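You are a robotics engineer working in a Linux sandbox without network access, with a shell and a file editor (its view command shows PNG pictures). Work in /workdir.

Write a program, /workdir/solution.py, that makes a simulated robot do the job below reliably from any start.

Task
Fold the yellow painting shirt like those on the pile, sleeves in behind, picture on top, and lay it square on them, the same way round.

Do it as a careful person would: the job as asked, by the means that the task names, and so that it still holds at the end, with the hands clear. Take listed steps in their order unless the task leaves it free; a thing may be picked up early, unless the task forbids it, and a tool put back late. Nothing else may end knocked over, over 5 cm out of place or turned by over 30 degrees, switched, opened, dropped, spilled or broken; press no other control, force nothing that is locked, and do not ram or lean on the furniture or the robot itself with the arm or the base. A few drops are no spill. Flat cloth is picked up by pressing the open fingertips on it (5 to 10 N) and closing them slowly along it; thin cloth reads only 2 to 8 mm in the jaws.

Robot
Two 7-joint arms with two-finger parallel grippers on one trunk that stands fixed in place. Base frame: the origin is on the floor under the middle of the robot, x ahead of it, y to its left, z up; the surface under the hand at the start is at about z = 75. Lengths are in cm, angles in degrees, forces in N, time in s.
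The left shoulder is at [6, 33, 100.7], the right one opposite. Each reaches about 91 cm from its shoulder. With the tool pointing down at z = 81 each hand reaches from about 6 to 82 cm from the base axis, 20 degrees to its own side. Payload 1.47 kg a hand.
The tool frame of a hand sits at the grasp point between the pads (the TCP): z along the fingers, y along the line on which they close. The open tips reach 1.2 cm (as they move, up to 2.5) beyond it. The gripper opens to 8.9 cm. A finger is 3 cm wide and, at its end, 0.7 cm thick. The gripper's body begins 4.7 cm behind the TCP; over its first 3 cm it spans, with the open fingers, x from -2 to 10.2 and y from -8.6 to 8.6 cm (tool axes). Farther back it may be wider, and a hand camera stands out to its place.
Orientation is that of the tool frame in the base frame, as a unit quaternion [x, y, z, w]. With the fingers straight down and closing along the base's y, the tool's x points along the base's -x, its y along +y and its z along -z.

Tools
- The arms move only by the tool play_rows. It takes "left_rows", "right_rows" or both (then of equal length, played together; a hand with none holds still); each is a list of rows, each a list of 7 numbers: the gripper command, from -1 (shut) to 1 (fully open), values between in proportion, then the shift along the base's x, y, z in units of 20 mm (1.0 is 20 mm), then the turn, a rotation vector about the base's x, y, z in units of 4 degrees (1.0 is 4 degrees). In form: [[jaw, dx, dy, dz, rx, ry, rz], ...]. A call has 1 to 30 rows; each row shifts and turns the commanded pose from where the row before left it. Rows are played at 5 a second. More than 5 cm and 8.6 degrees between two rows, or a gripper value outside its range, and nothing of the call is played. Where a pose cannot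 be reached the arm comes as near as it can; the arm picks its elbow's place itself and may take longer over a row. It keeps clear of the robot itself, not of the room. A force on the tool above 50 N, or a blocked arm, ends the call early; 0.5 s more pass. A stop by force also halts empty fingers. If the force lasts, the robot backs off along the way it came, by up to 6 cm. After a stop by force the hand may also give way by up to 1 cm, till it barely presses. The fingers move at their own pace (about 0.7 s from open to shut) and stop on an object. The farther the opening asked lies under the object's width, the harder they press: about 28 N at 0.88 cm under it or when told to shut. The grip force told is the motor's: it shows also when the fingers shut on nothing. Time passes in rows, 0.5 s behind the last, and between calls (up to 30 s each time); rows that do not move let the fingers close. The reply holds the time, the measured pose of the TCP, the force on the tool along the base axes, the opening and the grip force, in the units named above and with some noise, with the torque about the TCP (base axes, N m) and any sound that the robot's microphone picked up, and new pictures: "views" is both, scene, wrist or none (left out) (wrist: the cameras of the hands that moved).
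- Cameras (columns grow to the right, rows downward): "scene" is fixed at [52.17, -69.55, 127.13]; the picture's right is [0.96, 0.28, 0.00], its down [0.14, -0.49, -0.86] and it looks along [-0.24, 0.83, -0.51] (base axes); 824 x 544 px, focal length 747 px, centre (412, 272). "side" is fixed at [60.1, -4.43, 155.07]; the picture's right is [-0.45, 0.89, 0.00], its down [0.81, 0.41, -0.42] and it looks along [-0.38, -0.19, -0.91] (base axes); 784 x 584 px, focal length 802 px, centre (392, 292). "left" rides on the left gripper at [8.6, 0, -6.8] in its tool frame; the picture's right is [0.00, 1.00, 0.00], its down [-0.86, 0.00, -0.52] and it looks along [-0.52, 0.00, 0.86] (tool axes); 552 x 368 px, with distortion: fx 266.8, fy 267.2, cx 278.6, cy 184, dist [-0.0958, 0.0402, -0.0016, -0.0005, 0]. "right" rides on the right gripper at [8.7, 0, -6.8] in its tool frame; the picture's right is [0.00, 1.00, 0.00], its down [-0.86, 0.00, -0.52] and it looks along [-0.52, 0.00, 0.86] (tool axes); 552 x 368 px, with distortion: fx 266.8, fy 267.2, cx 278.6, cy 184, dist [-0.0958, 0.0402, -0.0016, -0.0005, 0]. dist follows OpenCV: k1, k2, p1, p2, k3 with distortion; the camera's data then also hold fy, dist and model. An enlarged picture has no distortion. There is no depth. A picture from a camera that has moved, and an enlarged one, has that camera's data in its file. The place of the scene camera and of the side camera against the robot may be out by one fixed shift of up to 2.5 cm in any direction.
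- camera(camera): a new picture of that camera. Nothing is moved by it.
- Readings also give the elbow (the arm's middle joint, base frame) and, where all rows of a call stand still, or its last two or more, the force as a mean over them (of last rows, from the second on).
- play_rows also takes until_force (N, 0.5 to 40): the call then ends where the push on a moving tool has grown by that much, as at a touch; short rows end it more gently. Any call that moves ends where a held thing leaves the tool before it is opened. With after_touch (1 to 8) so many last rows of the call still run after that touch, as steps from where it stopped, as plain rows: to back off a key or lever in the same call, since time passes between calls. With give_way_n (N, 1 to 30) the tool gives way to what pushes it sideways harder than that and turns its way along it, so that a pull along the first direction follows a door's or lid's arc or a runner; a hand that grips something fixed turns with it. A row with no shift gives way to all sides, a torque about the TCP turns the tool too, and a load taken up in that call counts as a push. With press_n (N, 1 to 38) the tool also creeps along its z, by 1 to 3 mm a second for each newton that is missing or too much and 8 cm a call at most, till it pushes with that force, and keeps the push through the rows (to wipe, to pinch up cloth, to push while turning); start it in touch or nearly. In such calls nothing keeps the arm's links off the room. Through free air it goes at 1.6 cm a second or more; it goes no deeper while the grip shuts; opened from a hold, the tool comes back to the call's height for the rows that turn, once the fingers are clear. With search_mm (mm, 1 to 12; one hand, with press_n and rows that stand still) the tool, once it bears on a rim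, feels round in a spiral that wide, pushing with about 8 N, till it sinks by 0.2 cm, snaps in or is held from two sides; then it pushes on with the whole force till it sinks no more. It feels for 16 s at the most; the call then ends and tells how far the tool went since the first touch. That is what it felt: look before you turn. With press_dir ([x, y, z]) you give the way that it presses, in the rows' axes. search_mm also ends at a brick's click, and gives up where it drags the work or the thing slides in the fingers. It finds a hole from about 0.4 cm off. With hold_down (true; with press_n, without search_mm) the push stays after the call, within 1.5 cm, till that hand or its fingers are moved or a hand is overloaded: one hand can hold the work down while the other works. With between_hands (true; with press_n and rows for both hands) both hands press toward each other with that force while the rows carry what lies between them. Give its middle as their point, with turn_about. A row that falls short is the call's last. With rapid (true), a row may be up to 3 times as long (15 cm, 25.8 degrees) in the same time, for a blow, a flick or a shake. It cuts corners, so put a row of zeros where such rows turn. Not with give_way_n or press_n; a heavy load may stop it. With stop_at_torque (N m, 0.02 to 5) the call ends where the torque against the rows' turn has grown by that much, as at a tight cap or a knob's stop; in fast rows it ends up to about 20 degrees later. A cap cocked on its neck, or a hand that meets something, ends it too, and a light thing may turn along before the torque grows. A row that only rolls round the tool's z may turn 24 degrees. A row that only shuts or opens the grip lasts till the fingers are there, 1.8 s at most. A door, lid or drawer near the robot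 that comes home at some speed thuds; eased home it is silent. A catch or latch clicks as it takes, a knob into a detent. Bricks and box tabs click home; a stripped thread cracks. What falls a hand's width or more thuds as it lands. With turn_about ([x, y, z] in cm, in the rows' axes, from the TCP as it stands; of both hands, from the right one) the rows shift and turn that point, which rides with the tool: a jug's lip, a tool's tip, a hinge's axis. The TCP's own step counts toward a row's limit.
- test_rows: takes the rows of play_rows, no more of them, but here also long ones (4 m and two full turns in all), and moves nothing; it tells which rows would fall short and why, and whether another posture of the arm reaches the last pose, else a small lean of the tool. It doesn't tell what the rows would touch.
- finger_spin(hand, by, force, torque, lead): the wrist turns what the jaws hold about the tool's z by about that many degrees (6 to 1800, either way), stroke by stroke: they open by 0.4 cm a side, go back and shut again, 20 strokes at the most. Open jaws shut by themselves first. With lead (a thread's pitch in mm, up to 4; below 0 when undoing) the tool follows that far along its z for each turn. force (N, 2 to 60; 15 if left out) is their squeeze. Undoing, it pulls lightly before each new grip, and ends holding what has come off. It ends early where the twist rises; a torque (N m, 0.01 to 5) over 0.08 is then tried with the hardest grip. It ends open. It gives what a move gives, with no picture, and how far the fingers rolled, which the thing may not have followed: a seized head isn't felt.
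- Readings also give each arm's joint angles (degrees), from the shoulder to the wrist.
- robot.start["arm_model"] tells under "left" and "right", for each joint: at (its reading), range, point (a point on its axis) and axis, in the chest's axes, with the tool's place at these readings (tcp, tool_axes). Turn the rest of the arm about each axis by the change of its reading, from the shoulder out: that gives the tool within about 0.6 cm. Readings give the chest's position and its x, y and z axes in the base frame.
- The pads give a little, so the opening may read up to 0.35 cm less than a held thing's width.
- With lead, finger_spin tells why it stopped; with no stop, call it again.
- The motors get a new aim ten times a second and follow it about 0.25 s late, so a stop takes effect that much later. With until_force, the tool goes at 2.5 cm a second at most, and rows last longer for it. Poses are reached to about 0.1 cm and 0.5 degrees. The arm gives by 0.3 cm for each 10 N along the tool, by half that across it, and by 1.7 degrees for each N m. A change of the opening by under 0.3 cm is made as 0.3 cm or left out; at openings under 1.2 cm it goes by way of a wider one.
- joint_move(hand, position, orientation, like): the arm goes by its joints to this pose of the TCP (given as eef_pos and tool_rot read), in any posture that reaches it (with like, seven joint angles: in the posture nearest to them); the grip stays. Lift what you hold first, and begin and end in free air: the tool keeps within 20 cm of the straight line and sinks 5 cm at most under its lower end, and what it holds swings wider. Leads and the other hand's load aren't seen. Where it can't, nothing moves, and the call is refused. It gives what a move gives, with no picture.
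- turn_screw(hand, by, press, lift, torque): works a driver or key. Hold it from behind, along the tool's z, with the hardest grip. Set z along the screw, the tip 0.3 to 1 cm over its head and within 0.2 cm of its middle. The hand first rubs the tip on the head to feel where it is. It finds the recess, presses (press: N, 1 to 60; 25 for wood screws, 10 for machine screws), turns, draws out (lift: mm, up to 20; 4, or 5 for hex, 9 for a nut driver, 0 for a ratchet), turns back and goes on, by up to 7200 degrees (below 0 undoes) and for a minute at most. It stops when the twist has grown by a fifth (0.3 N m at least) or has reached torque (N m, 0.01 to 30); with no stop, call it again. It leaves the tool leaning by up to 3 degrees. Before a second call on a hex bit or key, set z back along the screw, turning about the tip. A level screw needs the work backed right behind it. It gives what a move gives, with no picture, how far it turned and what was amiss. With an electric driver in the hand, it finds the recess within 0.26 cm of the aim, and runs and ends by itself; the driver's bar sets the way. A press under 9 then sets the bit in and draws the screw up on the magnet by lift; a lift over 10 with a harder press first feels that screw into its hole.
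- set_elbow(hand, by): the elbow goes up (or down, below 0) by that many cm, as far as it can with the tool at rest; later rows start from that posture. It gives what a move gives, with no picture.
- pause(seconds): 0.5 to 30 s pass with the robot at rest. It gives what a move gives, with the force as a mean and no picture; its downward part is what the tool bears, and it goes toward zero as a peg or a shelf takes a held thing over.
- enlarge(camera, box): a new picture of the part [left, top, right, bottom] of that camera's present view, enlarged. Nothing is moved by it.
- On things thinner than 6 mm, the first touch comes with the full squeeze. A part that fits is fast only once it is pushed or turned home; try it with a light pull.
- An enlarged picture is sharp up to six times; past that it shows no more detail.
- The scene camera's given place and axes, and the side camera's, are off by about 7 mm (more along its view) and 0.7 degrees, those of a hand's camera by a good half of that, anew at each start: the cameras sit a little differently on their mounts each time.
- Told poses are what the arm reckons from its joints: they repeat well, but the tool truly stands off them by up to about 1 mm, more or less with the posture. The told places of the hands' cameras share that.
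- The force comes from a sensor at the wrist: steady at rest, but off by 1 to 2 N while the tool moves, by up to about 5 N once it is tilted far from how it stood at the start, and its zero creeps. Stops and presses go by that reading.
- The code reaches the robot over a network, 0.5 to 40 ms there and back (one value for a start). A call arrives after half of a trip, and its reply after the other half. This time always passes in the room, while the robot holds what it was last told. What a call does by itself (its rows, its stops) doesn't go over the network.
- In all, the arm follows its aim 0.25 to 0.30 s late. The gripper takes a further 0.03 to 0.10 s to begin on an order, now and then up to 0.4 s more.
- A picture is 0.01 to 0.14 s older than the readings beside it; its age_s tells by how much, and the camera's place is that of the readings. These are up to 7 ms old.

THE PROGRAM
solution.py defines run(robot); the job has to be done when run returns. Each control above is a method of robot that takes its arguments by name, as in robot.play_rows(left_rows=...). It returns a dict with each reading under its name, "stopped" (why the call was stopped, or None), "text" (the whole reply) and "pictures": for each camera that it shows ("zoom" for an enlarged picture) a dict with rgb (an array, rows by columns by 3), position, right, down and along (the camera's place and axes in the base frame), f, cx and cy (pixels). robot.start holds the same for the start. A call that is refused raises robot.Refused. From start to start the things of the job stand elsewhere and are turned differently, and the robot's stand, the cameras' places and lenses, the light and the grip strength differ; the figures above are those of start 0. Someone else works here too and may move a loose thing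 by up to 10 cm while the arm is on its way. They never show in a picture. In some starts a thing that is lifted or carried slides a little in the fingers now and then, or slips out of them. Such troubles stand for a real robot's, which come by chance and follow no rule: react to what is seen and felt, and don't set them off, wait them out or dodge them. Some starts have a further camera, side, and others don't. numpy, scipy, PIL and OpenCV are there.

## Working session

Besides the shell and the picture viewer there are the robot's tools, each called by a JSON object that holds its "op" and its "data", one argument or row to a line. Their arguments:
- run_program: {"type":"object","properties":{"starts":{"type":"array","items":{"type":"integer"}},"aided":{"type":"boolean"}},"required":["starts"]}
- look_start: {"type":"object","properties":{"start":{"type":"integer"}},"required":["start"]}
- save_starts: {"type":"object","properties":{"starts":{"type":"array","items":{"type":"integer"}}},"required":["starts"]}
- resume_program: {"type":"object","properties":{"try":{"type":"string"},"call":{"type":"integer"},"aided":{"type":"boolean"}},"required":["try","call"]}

Start 0 reads:
clock: 0.0
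left_eef_pos: [51.39, 1.27, 104.15]
left_tool_rot: [0.0, 1.0, 0.002, 0.0]
left_force: [0.0, 0.0, 0.0]
left_ft_torque: [0.0, 0.0, 0.0]
left_gripper_width: 8.88
left_gripper_force: 0.1
left_joint angles: [14.5, 16.4, 24.7, 85.5, -7.0, 79.7, -140.4]
left_elbow: [17.9, 27.71, 127.5]
right_eef_pos: [40.07, -30.91, 105.05]
right_tool_rot: [-0.002, 1.0, -0.002, -0.001]
right_force: [0.0, 0.0, 0.0]
right_ft_torque: [0.0, 0.0, 0.0]
right_gripper_width: 8.88
right_gripper_force: 0.2
right_joint angles: [61.1, -39.8, -41.8, 127.3, -25.4, 85.2, -151.2]
right_elbow: [1.5, -48.49, 125.7]
chest position: [0.02, 0.0, 100.69]
chest axes: [[1.0, 0.0004, 0.0], [-0.0004, 1.0, 0.0], [0.0, 0.0, 1.0]]
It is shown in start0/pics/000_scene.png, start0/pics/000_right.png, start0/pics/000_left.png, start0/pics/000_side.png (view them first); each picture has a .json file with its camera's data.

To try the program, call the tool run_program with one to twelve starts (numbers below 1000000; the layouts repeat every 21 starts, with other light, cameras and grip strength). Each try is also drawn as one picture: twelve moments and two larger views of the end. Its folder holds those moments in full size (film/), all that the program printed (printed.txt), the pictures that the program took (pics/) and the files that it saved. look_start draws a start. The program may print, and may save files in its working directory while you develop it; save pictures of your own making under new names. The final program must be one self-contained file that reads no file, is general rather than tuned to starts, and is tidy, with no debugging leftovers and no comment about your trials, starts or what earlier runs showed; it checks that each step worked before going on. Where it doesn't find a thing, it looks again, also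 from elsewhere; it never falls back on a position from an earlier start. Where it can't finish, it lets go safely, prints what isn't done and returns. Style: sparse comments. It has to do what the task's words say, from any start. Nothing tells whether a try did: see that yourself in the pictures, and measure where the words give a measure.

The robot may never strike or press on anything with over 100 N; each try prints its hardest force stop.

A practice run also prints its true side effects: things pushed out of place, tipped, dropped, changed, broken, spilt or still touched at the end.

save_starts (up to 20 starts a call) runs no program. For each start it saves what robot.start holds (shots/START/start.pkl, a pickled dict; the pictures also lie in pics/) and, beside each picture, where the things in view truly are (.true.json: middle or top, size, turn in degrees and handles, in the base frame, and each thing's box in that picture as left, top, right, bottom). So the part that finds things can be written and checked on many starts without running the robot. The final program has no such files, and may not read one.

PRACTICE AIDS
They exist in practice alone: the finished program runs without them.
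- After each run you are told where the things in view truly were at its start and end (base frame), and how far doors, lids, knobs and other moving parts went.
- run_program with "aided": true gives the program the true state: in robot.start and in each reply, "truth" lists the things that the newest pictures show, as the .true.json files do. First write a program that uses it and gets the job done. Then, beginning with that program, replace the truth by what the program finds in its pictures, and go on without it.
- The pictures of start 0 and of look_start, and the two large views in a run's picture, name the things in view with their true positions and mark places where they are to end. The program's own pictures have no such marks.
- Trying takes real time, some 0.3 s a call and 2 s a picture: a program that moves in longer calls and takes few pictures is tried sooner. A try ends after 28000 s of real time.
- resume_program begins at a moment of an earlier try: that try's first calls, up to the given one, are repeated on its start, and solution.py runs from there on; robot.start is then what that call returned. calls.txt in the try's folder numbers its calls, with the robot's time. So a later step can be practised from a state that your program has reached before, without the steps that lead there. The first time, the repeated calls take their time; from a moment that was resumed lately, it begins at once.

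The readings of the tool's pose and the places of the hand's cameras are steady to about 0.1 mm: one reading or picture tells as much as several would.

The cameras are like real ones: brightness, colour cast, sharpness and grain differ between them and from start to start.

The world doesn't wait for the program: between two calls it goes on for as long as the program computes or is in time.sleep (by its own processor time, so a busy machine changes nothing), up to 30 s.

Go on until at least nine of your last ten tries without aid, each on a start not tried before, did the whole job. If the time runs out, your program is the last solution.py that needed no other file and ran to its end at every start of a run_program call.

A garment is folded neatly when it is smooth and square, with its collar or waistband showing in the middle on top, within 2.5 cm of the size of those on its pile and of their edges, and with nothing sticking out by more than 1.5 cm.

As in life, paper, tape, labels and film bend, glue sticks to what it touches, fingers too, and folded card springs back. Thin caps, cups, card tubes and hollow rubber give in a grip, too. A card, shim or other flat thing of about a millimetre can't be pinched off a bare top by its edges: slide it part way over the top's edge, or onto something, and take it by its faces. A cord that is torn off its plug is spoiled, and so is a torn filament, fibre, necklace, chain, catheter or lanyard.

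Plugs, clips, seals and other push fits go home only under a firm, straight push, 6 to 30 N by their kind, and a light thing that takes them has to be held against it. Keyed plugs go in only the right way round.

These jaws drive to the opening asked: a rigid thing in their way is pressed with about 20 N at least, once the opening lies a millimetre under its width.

```bash
cd /workdir; ls -laR . | head -50; cat start0/pics/*.json; nproc; free -g; python3 -c "import cv2, scipy, numpy; print(cv2.__version__, scipy.__version__, numpy.__version__)"; pip list 2>/dev/null
```

```text
.:
total 16
drwxr-xr-x  4 agent agent 4096 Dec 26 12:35 .
drwxr-xr-x 22 root  root  4096 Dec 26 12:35 ..
drwxr-xr-x  2 agent agent 4096 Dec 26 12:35 pics
drwxr-xr-x  3 agent agent 4096 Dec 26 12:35 start0

./pics:
total 8
drwxr-xr-x 2 agent agent 4096 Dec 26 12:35 .
drwxr-xr-x 4 agent agent 4096 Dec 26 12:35 ..

./start0:
total 12
drwxr-xr-x 3 agent agent 4096 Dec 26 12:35 .
drwxr-xr-x 4 agent agent 4096 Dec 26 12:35 ..
drwxr-xr-x 2 agent agent 4096 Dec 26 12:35 pics

./start0/pics:
total 1616
drwxr-xr-x 2 agent agent   4096 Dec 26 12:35 .
drwxr-xr-x 3 agent agent   4096 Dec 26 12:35 ..
-rw-r--r-- 1 agent agent    272 Jan  1  1970 000_left.json
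-rw-r--r-- 1 agent agent 239474 Jan  1  1970 000_left.png
-rw-r--r-- 1 agent agent    276 Jan  1  1970 000_right.json
-rw-r--r-- 1 agent agent 231402 Jan  1  1970 000_right.png
-rw-r--r-- 1 agent agent    196 Jan  1  1970 000_scene.json
-rw-r--r-- 1 agent agent 607443 Jan  1  1970 000_scene.png
-rw-r--r-- 1 agent agent    192 Jan  1  1970 000_side.json
-rw-r--r-- 1 agent agent 541081 Jan  1  1970 000_side.png
{"position": [42.71, 1.33, 110.85], "right": [-0.0014, 1.0, 0.003], "down": [0.8564, -0.0004, 0.5164], "along": [0.5164, 0.0033, -0.8564], "f": 266.8, "cx": 278.6, "cy": 184.0, "fy": 267.2, "dist": [-0.0958, 0.0402, -0.0016, -0.0005, 0], "model": "radial", "age_s": 0.034}{"position": [31.38, -30.88, 111.76], "right": [-0.0038, 1.0, -0.0027], "down": [0.8565, 0.0047, 0.5161], "along": [0.5161, -0.0004, -0.8565], "f": 266.8, "cx": 278.6, "cy": 184.0, "fy": 267.2, "dist": [-0.0958, 0.0402, -0.0016, -0.0005, 0], "model": "radial", "age_s": 0.045}{"position": [52.17, -69.55, 127.13], "right": [0.9605, 0.2783, 0.0], "down": [0.1413, -0.4876, -0.8615], "along": [-0.2398, 0.8275, -0.5077], "f": 747.3, "cx": 412.0, "cy": 272.0, "age_s": 0.047}{"position": [60.1, -4.43, 155.07], "right": [-0.45, 0.893, 0.0], "down": [0.8087, 0.4075, -0.4241], "along": [-0.3788, -0.1908, -0.9056], "f": 802.3, "cx": 392.0, "cy": 292.0, "age_s": 0.029}2
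               total        used        free      shared  buff/cache   available
Mem:               3           0           3           0           0           3
Swap:              0           0           0
4.12.0 1.16.1 2.3.5
```

View /workdir/start0/pics/000_scene.png

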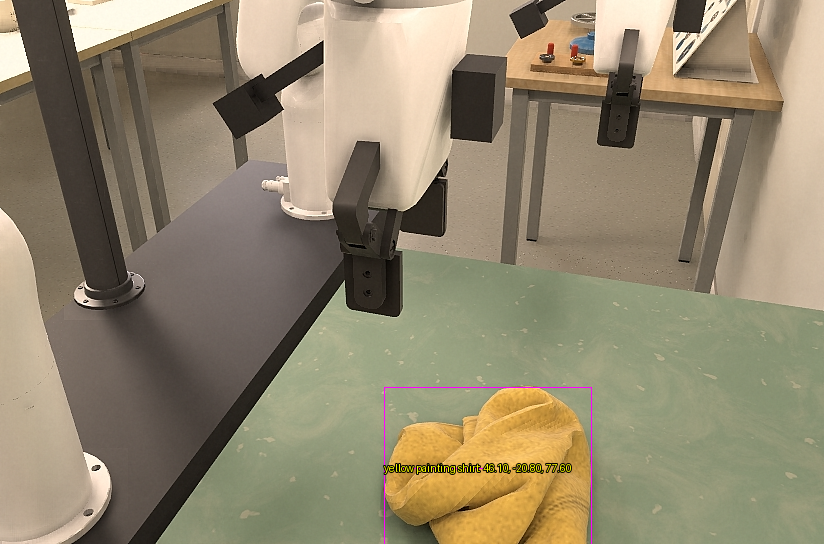

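View /workdir/start0/pics/000_side.png

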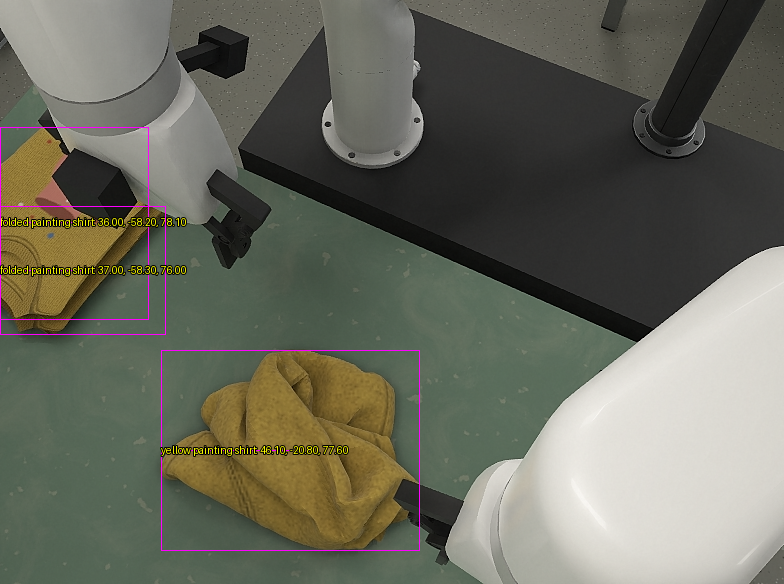

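View /workdir/start0/pics/000_left.png

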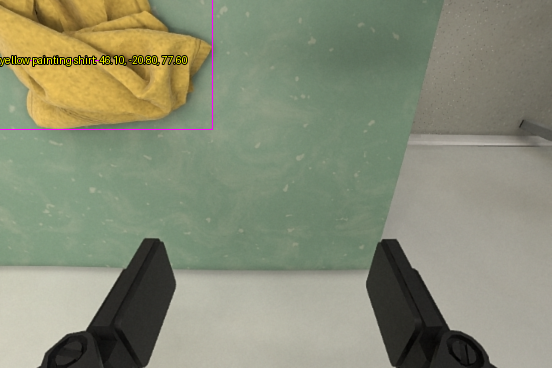

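View /workdir/start0/pics/000_right.png

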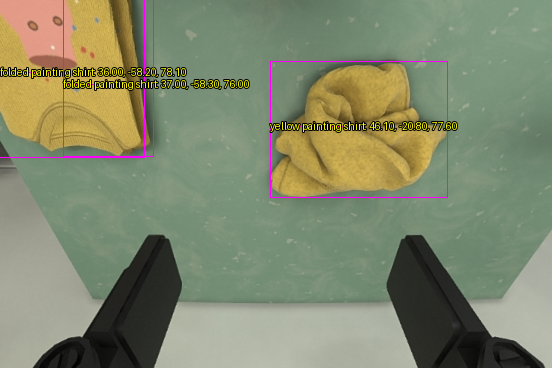

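{"op": "save_starts", "data": {
  "starts": [0,1,2,3,4,5,6,7,8,9,10,11,12,13,14,15,16,17,18,19]
}}

```text
shots/0: start.pkl, pics/000_scene.true.json, pics/000_right.true.json, pics/000_left.true.json, pics/000_side.true.json
shots/1: start.pkl, pics/000_scene.true.json, pics/000_right.true.json, pics/000_left.true.json, pics/000_side.true.json
shots/2: start.pkl, pics/000_scene.true.json, pics/000_right.true.json, pics/000_left.true.json, pics/000_side.true.json
shots/3: start.pkl, pics/000_scene.true.json, pics/000_right.true.json, pics/000_left.true.json, pics/000_side.true.json
shots/4: start.pkl, pics/000_scene.true.json, pics/000_right.true.json, pics/000_left.true.json, pics/000_side.true.json
shots/5: start.pkl, pics/000_scene.true.json, pics/000_right.true.json, pics/000_left.true.json, pics/000_side.true.json
shots/6: start.pkl, pics/000_scene.true.json, pics/000_right.true.json, pics/000_left.true.json, pics/000_side.true.json
shots/7: start.pkl, pics/000_scene.true.json, pics/000_right.true.json, pics/000_left.true.json, pics/000_side.true.json
shots/8: start.pkl, pics/000_scene.true.json, pics/000_right.true.json, pics/000_left.true.json, pics/000_side.true.json
shots/9: start.pkl, pics/000_scene.true.json, pics/000_right.true.json, pics/000_left.true.json, pics/000_side.true.json
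shots/10: start.pkl, pics/000_scene.true.json, pics/000_right.true.json, pics/000_left.true.json, pics/000_side.true.json
shots/11: start.pkl, pics/000_scene.true.json, pics/000_right.true.json, pics/000_left.true.json, pics/000_side.true.json
shots/12: start.pkl, pics/000_scene.true.json, pics/000_right.true.json, pics/000_left.true.json, pics/000_side.true.json
shots/13: start.pkl, pics/000_scene.true.json, pics/000_right.true.json, pics/000_left.true.json, pics/000_side.true.json
shots/14: start.pkl, pics/000_scene.true.json, pics/000_right.true.json, pics/000_left.true.json, pics/000_side.true.json
shots/15: start.pkl, pics/000_scene.true.json, pics/000_right.true.json, pics/000_left.true.json, pics/000_side.true.json
shots/16: start.pkl, pics/000_scene.true.json, pics/000_right.true.json, pics/000_left.true.json, pics/000_side.true.json
shots/17: start.pkl, pics/000_scene.true.json, pics/000_right.true.json, pics/000_left.true.json, pics/000_side.true.json
shots/18: start.pkl, pics/000_scene.true.json, pics/000_right.true.json, pics/000_left.true.json, pics/000_side.true.json
shots/19: start.pkl, pics/000_scene.true.json, pics/000_right.true.json, pics/000_left.true.json, pics/000_side.true.json
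```

{"op": "look_start", "data": {
  "start": 1
}}

```text
clock: 0.0
left_eef_pos: [48.81, 9.29, 108.45]
left_tool_rot: [-0.001, 1.0, 0.0, -0.001]
left_force: [0.0, 0.0, 0.0]
left_ft_torque: [0.0, 0.0, 0.0]
left_gripper_width: 8.9
left_gripper_force: 0.0
left_joint angles: [16.8, 2.3, 12.6, 95.0, -0.5, 82.8, -150.5]
left_elbow: [11.72, 30.1, 129.79]
right_eef_pos: [47.66, -33.51, 102.02]
right_tool_rot: [0.0, 1.0, 0.0, 0.0]
right_force: [0.0, 0.0, 0.0]
right_ft_torque: [0.0, 0.0, 0.0]
right_gripper_width: 8.9
right_gripper_force: 0.1
right_joint angles: [70.7, -27.6, -59.8, 119.6, -24.3, 76.4, -160.0]
right_elbow: [6.61, -45.09, 127.88]
chest position: [0.02, -0.01, 100.7]
chest axes: [[1.0, 0.0004, 0.0], [-0.0004, 1.0, 0.0], [0.0, 0.0, 1.0]]
pictures: runs/002_start1/pics/000_scene.png, runs/002_start1/pics/000_right.png, runs/002_start1/pics/000_left.png, runs/002_start1/pics/000_side.png
```

{"op": "save_starts", "data": {
  "starts": [20,21,22,23,24,25,26,27,28,29,30,31,32,33,34,35,36,37,38,39]
}}

```text
shots/20: start.pkl, pics/000_scene.true.json, pics/000_right.true.json, pics/000_left.true.json, pics/000_side.true.json
shots/21: start.pkl, pics/000_scene.true.json, pics/000_right.true.json, pics/000_left.true.json, pics/000_side.true.json
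shots/22: start.pkl, pics/000_scene.true.json, pics/000_right.true.json, pics/000_left.true.json, pics/000_side.true.json
shots/23: start.pkl, pics/000_scene.true.json, pics/000_right.true.json, pics/000_left.true.json, pics/000_side.true.json
shots/24: start.pkl, pics/000_scene.true.json, pics/000_right.true.json, pics/000_left.true.json, pics/000_side.true.json
shots/25: start.pkl, pics/000_scene.true.json, pics/000_right.true.json, pics/000_left.true.json, pics/000_side.true.json
shots/26: start.pkl, pics/000_scene.true.json, pics/000_right.true.json, pics/000_left.true.json, pics/000_side.true.json
shots/27: start.pkl, pics/000_scene.true.json, pics/000_right.true.json, pics/000_left.true.json, pics/000_side.true.json
shots/28: start.pkl, pics/000_scene.true.json, pics/000_right.true.json, pics/000_left.true.json, pics/000_side.true.json
shots/29: start.pkl, pics/000_scene.true.json, pics/000_right.true.json, pics/000_left.true.json, pics/000_side.true.json
shots/30: start.pkl, pics/000_scene.true.json, pics/000_right.true.json, pics/000_left.true.json, pics/000_side.true.json
shots/31: start.pkl, pics/000_scene.true.json, pics/000_right.true.json, pics/000_left.true.json, pics/000_side.true.json
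shots/32: start.pkl, pics/000_scene.true.json, pics/000_right.true.json, pics/000_left.true.json, pics/000_side.true.json
shots/33: start.pkl, pics/000_scene.true.json, pics/000_right.true.json, pics/000_left.true.json, pics/000_side.true.json
shots/34: start.pkl, pics/000_scene.true.json, pics/000_right.true.json, pics/000_left.true.json, pics/000_side.true.json
shots/35: start.pkl, pics/000_scene.true.json, pics/000_right.true.json, pics/000_left.true.json, pics/000_side.true.json
shots/36: start.pkl, pics/000_scene.true.json, pics/000_right.true.json, pics/000_left.true.json, pics/000_side.true.json
shots/37: start.pkl, pics/000_scene.true.json, pics/000_right.true.json, pics/000_left.true.json, pics/000_side.true.json
shots/38: start.pkl, pics/000_scene.true.json, pics/000_right.true.json, pics/000_left.true.json, pics/000_side.true.json
shots/39: start.pkl, pics/000_scene.true.json, pics/000_right.true.json, pics/000_left.true.json, pics/000_side.true.json
```

```bash
cd /workdir; mkdir -p dev; cat > dev/sheet.py <<'E'
import cv2, numpy as np, sys
def sheet(ims, cols, w=None, labels=None):
    if w is None: w=ims[0].shape[1]
    h=int(max(im.shape[0]*w/im.shape[1] for im in ims))
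    rows=(len(ims)+cols-1)//cols
    out=np.zeros((rows*h,cols*w,3),np.uint8)
    for i,im in enumerate(ims):
        if im.ndim==2: im=cv2.cvtColor(im,cv2.COLOR_GRAY2BGR)
        hh=int(im.shape[0]*w/im.shape[1])
        im=cv2.resize(im,(w,hh),interpolation=cv2.INTER_AREA)
        if labels: 
            cv2.putText(im,str(labels[i]),(3,14),0,0.5,(0,0,0),3);cv2.putText(im,str(labels[i]),(3,14),0,0.5,(255,255,255),1)
        out[i//cols*h:i//cols*h+hh,i%cols*w:i%cols*w+w]=im
    return out
if __name__=='__main__':
    out,cols,w=sys.argv[1],int(sys.argv[2]),int(sys.argv[3])
    fs=sys.argv[4:]
    cv2.imwrite(out,sheet([cv2.imread(f) for f in fs],cols,w,[f.split('/')[-1][:-4] for f in fs]))
E
python3 - <<'E'
import sys; sys.path.insert(0,'dev')
from sheet import *
import pickle, json,glob
for cam in ['scene','right','left','side']:
    ims=[];L=[]
    for s in range(24):
        d=pickle.load(open(f'shots/{s}/start.pkl','rb'))
        if cam in d['pictures']:
            ims.append(d['pictures'][cam]['rgb'][...,::-1].copy());L.append(s)
    cv2.imwrite(f'pics/all_{cam}.png',sheet(ims,4,450,L))
for s in range(40):
    d=pickle.load(open(f'shots/{s}/start.pkl','rb'))
    th={}
    for f in glob.glob(f'shots/{s}/pics/*.true.json'):
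        for t in json.load(open(f))['things']:
            th[(t['name'],tuple(t['centre']))]=t
    print(s,list(d['pictures']),d['left_eef_pos'],d['right_eef_pos'],d['chest position'],d['arm_model']['left']['point'][0], d['pictures']['scene']['position'])
    for k,t in th.items():
        print('    ',{a:b for a,b in t.items() if a in('name','centre','size','yaw','lies_open','top_z')})
E
```

```text
0 ['scene', 'right', 'left', 'side'] [51.39, 1.27, 104.15] [40.07, -30.91, 105.05] [0.02, 0.0, 100.69] [6.0, 33.0, 0.0] [ 52.17 -69.55 127.13]
     {'name': 'yellow painting shirt', 'centre': [46.1, -20.8, 77.6], 'top_z': 82.3, 'lies_open': 0.24}
     {'name': 'folded painting shirt', 'centre': [36.0, -58.2, 78.1], 'size': [18.9, 22.9, 2.1], 'yaw': -95.0}
     {'name': 'folded painting shirt', 'centre': [37.0, -58.3, 76.0], 'size': [18.9, 22.9, 2.1], 'yaw': -98.0}
1 ['scene', 'right', 'left', 'side'] [48.81, 9.29, 108.45] [47.66, -33.51, 102.02] [0.02, -0.01, 100.7] [6.0, 33.0, 0.0] [ 29.46 -71.7  131.83]
     {'name': 'yellow painting shirt', 'centre': [50.0, -8.1, 77.6], 'top_z': 82.3, 'lies_open': 0.24}
     {'name': 'folded painting shirt', 'centre': [37.6, -41.8, 78.1], 'size': [18.9, 22.9, 2.1], 'yaw': -69.0}
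     {'name': 'folded painting shirt', 'centre': [38.4, -40.9, 76.0], 'size': [18.9, 22.9, 2.1], 'yaw': -72.0}
2 ['scene', 'right', 'left', 'side'] [53.74, 3.5, 104.2] [42.62, -32.11, 106.03] [-0.01, -0.01, 100.71] [6.0, 33.0, 0.0] [ 83.09 -59.55 128.42]
     {'name': 'yellow painting shirt', 'centre': [65.3, -19.6, 77.6], 'top_z': 82.3, 'lies_open': 0.24}
     {'name': 'folded painting shirt', 'centre': [53.4, -51.9, 78.1], 'size': [18.9, 22.9, 2.1], 'yaw': -82.0}
     {'name': 'folded painting shirt', 'centre': [54.5, -50.9, 76.0], 'size': [18.9, 22.9, 2.1], 'yaw': -85.0}
3 ['scene', 'right', 'left', 'side'] [40.16, 43.18, 105.71] [49.21, 2.99, 104.85] [0.01, 0.01, 100.7] [6.0, 33.0, 0.0] [ -2.66  47.84 127.3 ]
     {'name': 'yellow painting shirt', 'centre': [62.6, 30.9, 77.6], 'top_z': 82.3, 'lies_open': 0.24}
     {'name': 'folded painting shirt', 'centre': [69.0, -5.6, 78.1], 'size': [18.9, 22.9, 2.1], 'yaw': -56.0}
     {'name': 'folded painting shirt', 'centre': [69.5, -5.0, 76.0], 'size': [18.9, 22.9, 2.1], 'yaw': -59.0}
4 ['scene', 'right', 'left', 'side'] [38.89, 4.85, 106.01] [44.79, -42.84, 103.6] [-0.0, -0.01, 100.69] [6.0, 33.0, 0.0] [  4.14 -56.43 135.74]
     {'name': 'yellow painting shirt', 'centre': [57.9, -21.3, 77.6], 'top_z': 82.3, 'lies_open': 0.24}
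     {'name': 'folded painting shirt', 'centre': [46.8, -56.5, 78.1], 'size': [18.9, 22.9, 2.1], 'yaw': -83.0}
     {'name': 'folded painting shirt', 'centre': [48.0, -55.6, 76.0], 'size': [18.9, 22.9, 2.1], 'yaw': -86.0}
5 ['scene', 'right', 'left', 'side'] [45.39, 9.05, 104.84] [42.65, -26.79, 111.5] [0.01, -0.0, 100.69] [6.0, 33.0, 0.0] [ 73.71  29.95 137.66]
     {'name': 'yellow painting shirt', 'centre': [57.0, -15.6, 77.6], 'top_z': 82.3, 'lies_open': 0.24}
     {'name': 'folded painting shirt', 'centre': [41.9, -52.3, 78.1], 'size': [18.9, 22.9, 2.1], 'yaw': -77.0}
     {'name': 'folded painting shirt', 'centre': [42.9, -51.0, 76.0], 'size': [18.9, 22.9, 2.1], 'yaw': -79.0}
6 ['scene', 'right', 'left', 'side'] [38.05, 9.22, 105.86] [45.09, -27.4, 102.8] [0.01, 0.01, 100.7] [6.0, 33.0, 0.0] [ 69.32 -59.01 127.68]
     {'name': 'yellow painting shirt', 'centre': [59.6, -7.1, 77.6], 'top_z': 82.3, 'lies_open': 0.24}
     {'name': 'folded painting shirt', 'centre': [59.0, -48.6, 78.1], 'size': [18.9, 22.9, 2.1], 'yaw': -100.0}
     {'name': 'folded painting shirt', 'centre': [59.9, -48.9, 76.0], 'size': [18.9, 22.9, 2.1], 'yaw': -103.0}
7 ['scene', 'right', 'left', 'side'] [41.83, 19.75, 107.03] [41.16, -21.18, 103.07] [-0.03, -0.01, 100.7] [6.0, 33.0, 0.0] [ 78.77  27.05 142.27]
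     {'name': 'yellow painting shirt', 'centre': [51.5, 2.8, 77.6], 'top_z': 82.3, 'lies_open': 0.24}
     {'name': 'folded painting shirt', 'centre': [45.2, -34.8, 78.1], 'size': [18.9, 22.9, 2.1], 'yaw': -83.0}
     {'name': 'folded painting shirt', 'centre': [46.4, -33.9, 76.0], 'size': [18.9, 22.9, 2.1], 'yaw': -85.0}
8 ['scene', 'right', 'left', 'side'] [38.35, 7.91, 106.59] [42.6, -32.26, 102.29] [0.01, 0.01, 100.69] [6.0, 33.0, 0.0] [ -2.43 -41.37 141.34]
     {'name': 'yellow painting shirt', 'centre': [38.5, -8.7, 77.6], 'top_z': 82.3, 'lies_open': 0.24}
     {'name': 'folded painting shirt', 'centre': [48.8, -54.3, 78.1], 'size': [18.9, 22.9, 2.1], 'yaw': -96.0}
     {'name': 'folded painting shirt', 'centre': [49.8, -54.6, 76.0], 'size': [18.9, 22.9, 2.1], 'yaw': -99.0}
9 ['scene', 'right', 'left', 'side'] [44.04, 14.11, 100.75] [41.47, -20.58, 102.51] [0.0, 0.02, 100.73] [6.0, 33.0, 0.0] [ 68.64 -41.24 135.2 ]
     {'name': 'yellow painting shirt', 'centre': [48.9, 2.9, 77.6], 'top_z': 82.3, 'lies_open': 0.24}
     {'name': 'folded painting shirt', 'centre': [44.8, -38.0, 78.1], 'size': [18.9, 22.9, 2.1], 'yaw': -102.0}
     {'name': 'folded painting shirt', 'centre': [45.8, -38.1, 76.0], 'size': [18.9, 22.9, 2.1], 'yaw': -105.0}
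10 ['scene', 'right', 'left', 'side'] [41.47, 33.64, 102.28] [39.05, -2.89, 107.5] [0.01, -0.01, 100.73] [6.0, 33.0, 0.0] [ 79.94 -20.65 143.11]
     {'name': 'yellow painting shirt', 'centre': [62.5, 28.9, 77.6], 'top_z': 82.3, 'lies_open': 0.24}
     {'name': 'folded painting shirt', 'centre': [53.3, -13.2, 78.1], 'size': [18.9, 22.9, 2.1], 'yaw': -114.0}
     {'name': 'folded painting shirt', 'centre': [54.2, -12.8, 76.0], 'size': [18.9, 22.9, 2.1], 'yaw': -117.0}
11 ['scene', 'right', 'left', 'side'] [42.57, 32.31, 105.29] [45.67, -7.85, 101.62] [-0.0, 0.01, 100.7] [6.0, 33.0, 0.0] [ 69.81  56.46 134.41]
     {'name': 'yellow painting shirt', 'centre': [59.0, 11.9, 77.6], 'top_z': 82.3, 'lies_open': 0.24}
     {'name': 'folded painting shirt', 'centre': [62.6, -22.8, 78.1], 'size': [18.9, 22.9, 2.1], 'yaw': -106.0}
     {'name': 'folded painting shirt', 'centre': [63.5, -22.7, 76.0], 'size': [18.9, 22.9, 2.1], 'yaw': -108.0}
12 ['scene', 'right', 'left', 'side'] [46.28, 0.71, 105.26] [38.1, -35.3, 111.48] [0.0, 0.01, 100.7] [6.0, 33.0, 0.0] [ 78.3  -62.89 133.49]
     {'name': 'yellow painting shirt', 'centre': [60.1, -31.1, 77.6], 'top_z': 82.3, 'lies_open': 0.24}
13 ['scene', 'right', 'left', 'side'] [37.69, 10.51, 110.69] [36.82, -28.07, 108.59] [0.01, 0.01, 100.7] [6.0, 33.0, 0.0] [ 76.69 -48.08 137.98]
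     {'name': 'yellow painting shirt', 'centre': [55.2, -16.3, 77.6], 'top_z': 82.3, 'lies_open': 0.24}
     {'name': 'folded painting shirt', 'centre': [62.3, -43.4, 78.1], 'size': [18.9, 22.9, 2.1], 'yaw': -60.0}
     {'name': 'folded painting shirt', 'centre': [62.9, -42.9, 76.0], 'size': [18.9, 22.9, 2.1], 'yaw': -62.0}
14 ['scene', 'right', 'left', 'side'] [37.37, 11.61, 110.58] [42.58, -18.1, 105.57] [0.0, -0.0, 100.71] [6.0, 33.0, 0.0] [ 67.87  51.98 130.07]
     {'name': 'yellow painting shirt', 'centre': [62.7, -1.0, 77.6], 'top_z': 82.3, 'lies_open': 0.24}
     {'name': 'folded painting shirt', 'centre': [63.0, -31.0, 78.1], 'size': [18.9, 22.9, 2.1], 'yaw': -73.0}
     {'name': 'folded painting shirt', 'centre': [63.9, -29.9, 76.0], 'size': [18.9, 22.9, 2.1], 'yaw': -75.0}
15 ['scene', 'right', 'left', 'side'] [38.48, 7.25, 106.76] [42.05, -19.4, 102.31] [-0.01, 0.01, 100.69] [6.0, 33.0, 0.0] [ 73.16  28.7  139.19]
     {'name': 'yellow painting shirt', 'centre': [55.9, -3.0, 77.6], 'top_z': 82.3, 'lies_open': 0.24}
     {'name': 'folded painting shirt', 'centre': [55.1, -41.5, 78.1], 'size': [18.9, 22.9, 2.1], 'yaw': -70.0}
     {'name': 'folded painting shirt', 'centre': [56.0, -40.6, 76.0], 'size': [18.9, 22.9, 2.1], 'yaw': -73.0}
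16 ['scene', 'right', 'left', 'side'] [46.31, -0.58, 104.04] [45.09, -45.55, 100.7] [0.01, 0.0, 100.7] [6.0, 33.0, 0.0] [ 73.49 -61.53 145.1 ]
     {'name': 'yellow painting shirt', 'centre': [67.2, -29.5, 77.6], 'top_z': 82.3, 'lies_open': 0.24}
     {'name': 'folded painting shirt', 'centre': [67.0, -63.3, 78.1], 'size': [18.9, 22.9, 2.1], 'yaw': -116.0}
     {'name': 'folded painting shirt', 'centre': [67.9, -62.9, 76.0], 'size': [18.9, 22.9, 2.1], 'yaw': -119.0}
17 ['scene', 'right', 'left', 'side'] [36.87, 13.12, 108.81] [42.2, -19.05, 105.48] [-0.0, -0.01, 100.7] [6.0, 33.0, 0.0] [ 64.09  39.39 138.56]
     {'name': 'yellow painting shirt', 'centre': [54.3, -10.6, 77.6], 'top_z': 82.3, 'lies_open': 0.24}
     {'name': 'folded painting shirt', 'centre': [48.2, -43.4, 78.1], 'size': [18.9, 22.9, 2.1], 'yaw': -82.0}
     {'name': 'folded painting shirt', 'centre': [49.4, -42.4, 76.0], 'size': [18.9, 22.9, 2.1], 'yaw': -85.0}
18 ['scene', 'right', 'left', 'side'] [45.81, 6.8, 102.7] [48.09, -45.31, 109.83] [0.01, 0.01, 100.71] [6.0, 33.0, 0.0] [ 77.82 -70.91 132.91]
     {'name': 'yellow painting shirt', 'centre': [59.8, -12.2, 77.6], 'top_z': 82.3, 'lies_open': 0.24}
     {'name': 'folded painting shirt', 'centre': [50.5, -45.3, 78.1], 'size': [18.9, 22.9, 2.1], 'yaw': -92.0}
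     {'name': 'folded painting shirt', 'centre': [51.5, -45.2, 76.0], 'size': [18.9, 22.9, 2.1], 'yaw': -95.0}
19 ['scene', 'right', 'left', 'side'] [45.11, 10.41, 101.34] [39.76, -23.64, 108.29] [0.01, -0.01, 100.7] [6.0, 33.0, 0.0] [ 64.43 -45.32 137.75]
     {'name': 'yellow painting shirt', 'centre': [49.5, -11.5, 77.6], 'top_z': 82.3, 'lies_open': 0.24}
     {'name': 'folded painting shirt', 'centre': [37.9, -39.9, 78.1], 'size': [18.9, 22.9, 2.1], 'yaw': -86.0}
     {'name': 'folded painting shirt', 'centre': [39.1, -39.2, 76.0], 'size': [18.9, 22.9, 2.1], 'yaw': -88.0}
20 ['scene', 'right', 'left', 'side'] [40.38, 22.58, 109.89] [45.59, -8.07, 103.22] [-0.01, -0.01, 100.69] [6.0, 33.0, 0.0] [ 67.87  24.96 146.12]
     {'name': 'yellow painting shirt', 'centre': [45.9, 4.6, 77.6], 'top_z': 82.3, 'lies_open': 0.24}
     {'name': 'folded painting shirt', 'centre': [46.5, -22.1, 78.1], 'size': [18.9, 22.9, 2.1], 'yaw': -59.0}
     {'name': 'folded painting shirt', 'centre': [47.0, -21.6, 76.0], 'size': [18.9, 22.9, 2.1], 'yaw': -61.0}
21 ['scene', 'right', 'left', 'side'] [53.86, 3.19, 101.74] [37.14, -27.56, 110.81] [-0.0, -0.0, 100.7] [6.0, 33.0, 0.0] [ -8.84 -39.46 130.44]
     {'name': 'yellow painting shirt', 'centre': [46.1, -20.8, 77.6], 'top_z': 82.3, 'lies_open': 0.24}
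     {'name': 'folded painting shirt', 'centre': [36.0, -58.2, 78.1], 'size': [18.9, 22.9, 2.1], 'yaw': -95.0}
22 ['scene', 'right', 'left', 'side'] [39.0, 2.87, 106.4] [37.13, -27.6, 107.24] [0.0, -0.0, 100.71] [6.0, 33.0, 0.0] [ 65.53  32.83 130.18]
     {'name': 'yellow painting shirt', 'centre': [50.0, -8.1, 77.6], 'top_z': 82.3, 'lies_open': 0.24}
     {'name': 'folded painting shirt', 'centre': [37.6, -41.8, 78.1], 'size': [18.9, 22.9, 2.1], 'yaw': -69.0}
     {'name': 'folded painting shirt', 'centre': [38.4, -40.9, 76.0], 'size': [18.9, 22.9, 2.1], 'yaw': -72.0}
23 ['scene', 'right', 'left', 'side'] [46.2, 2.61, 111.38] [43.3, -47.26, 101.53] [-0.01, -0.01, 100.71] [6.0, 33.0, 0.0] [ 86.35 -83.06 175.54]
     {'name': 'yellow painting shirt', 'centre': [65.3, -19.6, 77.6], 'top_z': 82.3, 'lies_open': 0.24}
     {'name': 'folded painting shirt', 'centre': [53.4, -51.9, 78.1], 'size': [18.9, 22.9, 2.1], 'yaw': -82.0}
     {'name': 'folded painting shirt', 'centre': [54.5, -50.9, 76.0], 'size': [18.9, 22.9, 2.1], 'yaw': -85.0}
24 ['scene', 'right', 'left', 'side'] [40.67, 41.05, 110.04] [48.96, -0.95, 106.21] [0.01, 0.01, 100.69] [6.0, 33.0, 0.0] [ 74.1   60.34 145.71]
     {'name': 'yellow painting shirt', 'centre': [62.6, 30.8, 77.6], 'top_z': 82.3, 'lies_open': 0.24}
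     {'name': 'folded painting shirt', 'centre': [69.0, -5.6, 78.1], 'size': [18.9, 22.9, 2.1], 'yaw': -56.0}
     {'name': 'folded painting shirt', 'centre': [69.5, -5.1, 76.0], 'size': [18.9, 22.9, 2.1], 'yaw': -59.0}
25 ['scene', 'right', 'left', 'side'] [46.14, 3.63, 98.51] [43.97, -41.48, 110.95] [-0.01, -0.0, 100.7] [6.0, 33.0, 0.0] [ 80.68 -57.4  140.04]
     {'name': 'yellow painting shirt', 'centre': [57.9, -21.3, 77.6], 'top_z': 82.3, 'lies_open': 0.24}
     {'name': 'folded painting shirt', 'centre': [46.8, -56.5, 78.1], 'size': [18.9, 22.9, 2.1], 'yaw': -83.0}
     {'name': 'folded painting shirt', 'centre': [48.0, -55.6, 76.0], 'size': [18.9, 22.9, 2.1], 'yaw': -86.0}
26 ['scene', 'right', 'left', 'side'] [44.37, 13.12, 106.22] [39.45, -24.23, 108.96] [0.01, 0.0, 100.68] [6.0, 33.0, 0.0] [ -4.92 -32.34 135.16]
     {'name': 'yellow painting shirt', 'centre': [57.0, -15.6, 77.6], 'top_z': 82.3, 'lies_open': 0.24}
     {'name': 'folded painting shirt', 'centre': [41.9, -52.3, 78.1], 'size': [18.9, 22.9, 2.1], 'yaw': -77.0}
     {'name': 'folded painting shirt', 'centre': [42.9, -51.0, 76.0], 'size': [18.9, 22.9, 2.1], 'yaw': -79.0}
27 ['scene', 'right', 'left', 'side'] [38.9, 4.75, 108.51] [48.78, -37.03, 100.53] [-0.01, -0.0, 100.69] [6.0, 33.0, 0.0] [ 45.12  33.64 140.32]
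     {'name': 'yellow painting shirt', 'centre': [59.6, -7.1, 77.6], 'top_z': 82.3, 'lies_open': 0.24}
     {'name': 'folded painting shirt', 'centre': [59.0, -48.6, 78.1], 'size': [18.9, 22.9, 2.1], 'yaw': -100.0}
     {'name': 'folded painting shirt', 'centre': [59.9, -48.9, 76.0], 'size': [18.9, 22.9, 2.1], 'yaw': -103.0}
28 ['scene', 'right', 'left', 'side'] [45.45, 21.43, 108.41] [41.4, -20.8, 103.61] [-0.0, 0.01, 100.7] [6.0, 33.0, 0.0] [ 68.03  33.18 147.58]
     {'name': 'yellow painting shirt', 'centre': [51.5, 2.8, 77.6], 'top_z': 82.3, 'lies_open': 0.24}
     {'name': 'folded painting shirt', 'centre': [45.2, -34.8, 78.1], 'size': [18.9, 22.9, 2.1], 'yaw': -83.0}
     {'name': 'folded painting shirt', 'centre': [46.4, -33.9, 76.0], 'size': [18.9, 22.9, 2.1], 'yaw': -85.0}
29 ['scene', 'right', 'left', 'side'] [45.96, 5.6, 98.53] [47.16, -34.31, 101.12] [0.01, -0.01, 100.7] [6.0, 33.0, 0.0] [ 67.78 -48.82 140.58]
     {'name': 'yellow painting shirt', 'centre': [38.5, -8.7, 77.6], 'top_z': 82.3, 'lies_open': 0.24}
     {'name': 'folded painting shirt', 'centre': [48.8, -54.3, 78.1], 'size': [18.9, 22.9, 2.1], 'yaw': -96.0}
     {'name': 'folded painting shirt', 'centre': [49.8, -54.6, 76.0], 'size': [18.9, 22.9, 2.1], 'yaw': -99.0}
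30 ['scene', 'right', 'left', 'side'] [42.08, 19.39, 105.23] [42.12, -19.03, 104.04] [-0.01, 0.0, 100.69] [6.0, 33.0, 0.0] [ 69.95 -19.33 145.58]
     {'name': 'yellow painting shirt', 'centre': [48.9, 2.9, 77.6], 'top_z': 82.3, 'lies_open': 0.24}
     {'name': 'folded painting shirt', 'centre': [44.8, -38.0, 78.1], 'size': [18.9, 22.9, 2.1], 'yaw': -102.0}
     {'name': 'folded painting shirt', 'centre': [45.8, -38.1, 76.0], 'size': [18.9, 22.9, 2.1], 'yaw': -105.0}
31 ['scene', 'right', 'left', 'side'] [42.13, 48.33, 108.17] [46.2, 2.3, 106.08] [0.0, 0.0, 100.7] [6.0, 33.0, 0.0] [ 72.52  76.38 136.02]
     {'name': 'yellow painting shirt', 'centre': [62.5, 28.9, 77.6], 'top_z': 82.3, 'lies_open': 0.24}
     {'name': 'folded painting shirt', 'centre': [53.3, -13.2, 78.1], 'size': [18.9, 22.9, 2.1], 'yaw': -114.0}
     {'name': 'folded painting shirt', 'centre': [54.2, -12.8, 76.0], 'size': [18.9, 22.9, 2.1], 'yaw': -117.0}
32 ['scene', 'right', 'left', 'side'] [55.58, 36.84, 102.45] [37.67, -10.77, 110.23] [0.01, 0.0, 100.7] [6.0, 33.0, 0.0] [ 68.85  50.69 149.99]
     {'name': 'yellow painting shirt', 'centre': [59.0, 11.9, 77.6], 'top_z': 82.3, 'lies_open': 0.24}
     {'name': 'folded painting shirt', 'centre': [62.6, -22.8, 78.1], 'size': [18.9, 22.9, 2.1], 'yaw': -106.0}
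     {'name': 'folded painting shirt', 'centre': [63.5, -22.7, 76.0], 'size': [18.9, 22.9, 2.1], 'yaw': -108.0}
33 ['scene', 'right', 'left', 'side'] [51.91, 2.04, 100.78] [40.38, -49.68, 105.33] [0.01, -0.01, 100.69] [6.0, 33.0, 0.0] [ -2.63 -60.36 129.46]
     {'name': 'yellow painting shirt', 'centre': [60.1, -31.1, 77.6], 'top_z': 82.3, 'lies_open': 0.24}
     {'name': 'folded painting shirt', 'centre': [60.4, -63.8, 78.1], 'size': [18.9, 22.9, 2.1], 'yaw': -79.0}
     {'name': 'folded painting shirt', 'centre': [61.4, -62.6, 76.0], 'size': [18.9, 22.9, 2.1], 'yaw': -82.0}
34 ['scene', 'right', 'left', 'side'] [45.63, 7.64, 100.98] [38.57, -31.38, 108.14] [-0.01, 0.02, 100.72] [6.0, 33.0, 0.0] [ 77.08 -39.84 143.92]
     {'name': 'yellow painting shirt', 'centre': [55.2, -16.3, 77.6], 'top_z': 82.3, 'lies_open': 0.24}
     {'name': 'folded painting shirt', 'centre': [62.3, -43.4, 78.1], 'size': [18.9, 22.9, 2.1], 'yaw': -60.0}
     {'name': 'folded painting shirt', 'centre': [62.9, -42.9, 76.0], 'size': [18.9, 22.9, 2.1], 'yaw': -62.0}
35 ['scene', 'right', 'left', 'side'] [36.54, 14.0, 109.43] [42.19, -19.09, 105.01] [-0.0, 0.0, 100.69] [6.0, 33.0, 0.0] [ 71.01 -40.8  147.59]
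     {'name': 'yellow painting shirt', 'centre': [62.7, -1.0, 77.6], 'top_z': 82.3, 'lies_open': 0.24}
     {'name': 'folded painting shirt', 'centre': [63.0, -31.0, 78.1], 'size': [18.9, 22.9, 2.1], 'yaw': -73.0}
     {'name': 'folded painting shirt', 'centre': [63.9, -29.9, 76.0], 'size': [18.9, 22.9, 2.1], 'yaw': -75.0}
36 ['scene', 'right', 'left', 'side'] [44.65, 12.22, 103.3] [39.04, -24.81, 108.22] [0.0, 0.01, 100.69] [6.0, 33.0, 0.0] [  0.93 -39.13 134.61]
     {'name': 'yellow painting shirt', 'centre': [55.9, -3.0, 77.6], 'top_z': 82.3, 'lies_open': 0.24}
     {'name': 'folded painting shirt', 'centre': [55.1, -41.5, 78.1], 'size': [18.9, 22.9, 2.1], 'yaw': -70.0}
     {'name': 'folded painting shirt', 'centre': [56.0, -40.6, 76.0], 'size': [18.9, 22.9, 2.1], 'yaw': -73.0}
37 ['scene', 'right', 'left', 'side'] [46.12, 3.75, 98.5] [40.59, -49.61, 103.51] [0.01, 0.0, 100.7] [6.0, 33.0, 0.0] [ 67.74  27.83 143.71]
     {'name': 'yellow painting shirt', 'centre': [67.2, -29.5, 77.6], 'top_z': 82.3, 'lies_open': 0.24}
     {'name': 'folded painting shirt', 'centre': [67.0, -63.4, 78.1], 'size': [18.9, 22.9, 2.1], 'yaw': -116.0}
     {'name': 'folded painting shirt', 'centre': [67.9, -63.0, 76.0], 'size': [18.9, 22.9, 2.1], 'yaw': -119.0}
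38 ['scene', 'right', 'left', 'side'] [44.31, 13.52, 104.42] [41.34, -20.81, 109.47] [0.0, 0.02, 100.71] [6.0, 33.0, 0.0] [  3.31 -31.64 141.13]
     {'name': 'yellow painting shirt', 'centre': [54.3, -10.6, 77.6], 'top_z': 82.3, 'lies_open': 0.24}
     {'name': 'folded painting shirt', 'centre': [48.2, -43.4, 78.1], 'size': [18.9, 22.9, 2.1], 'yaw': -82.0}
     {'name': 'folded painting shirt', 'centre': [49.4, -42.4, 76.0], 'size': [18.9, 22.9, 2.1], 'yaw': -85.0}
39 ['scene', 'right', 'left', 'side'] [38.48, 7.45, 110.83] [38.0, -26.44, 110.08] [0.01, -0.0, 100.7] [6.0, 33.0, 0.0] [ 68.95 -62.47 126.34]
     {'name': 'yellow painting shirt', 'centre': [59.8, -12.2, 77.6], 'top_z': 82.3, 'lies_open': 0.24}
     {'name': 'folded painting shirt', 'centre': [50.5, -45.3, 78.1], 'size': [18.9, 22.9, 2.1], 'yaw': -92.0}
     {'name': 'folded painting shirt', 'centre': [51.5, -45.2, 76.0], 'size': [18.9, 22.9, 2.1], 'yaw': -95.0}
```

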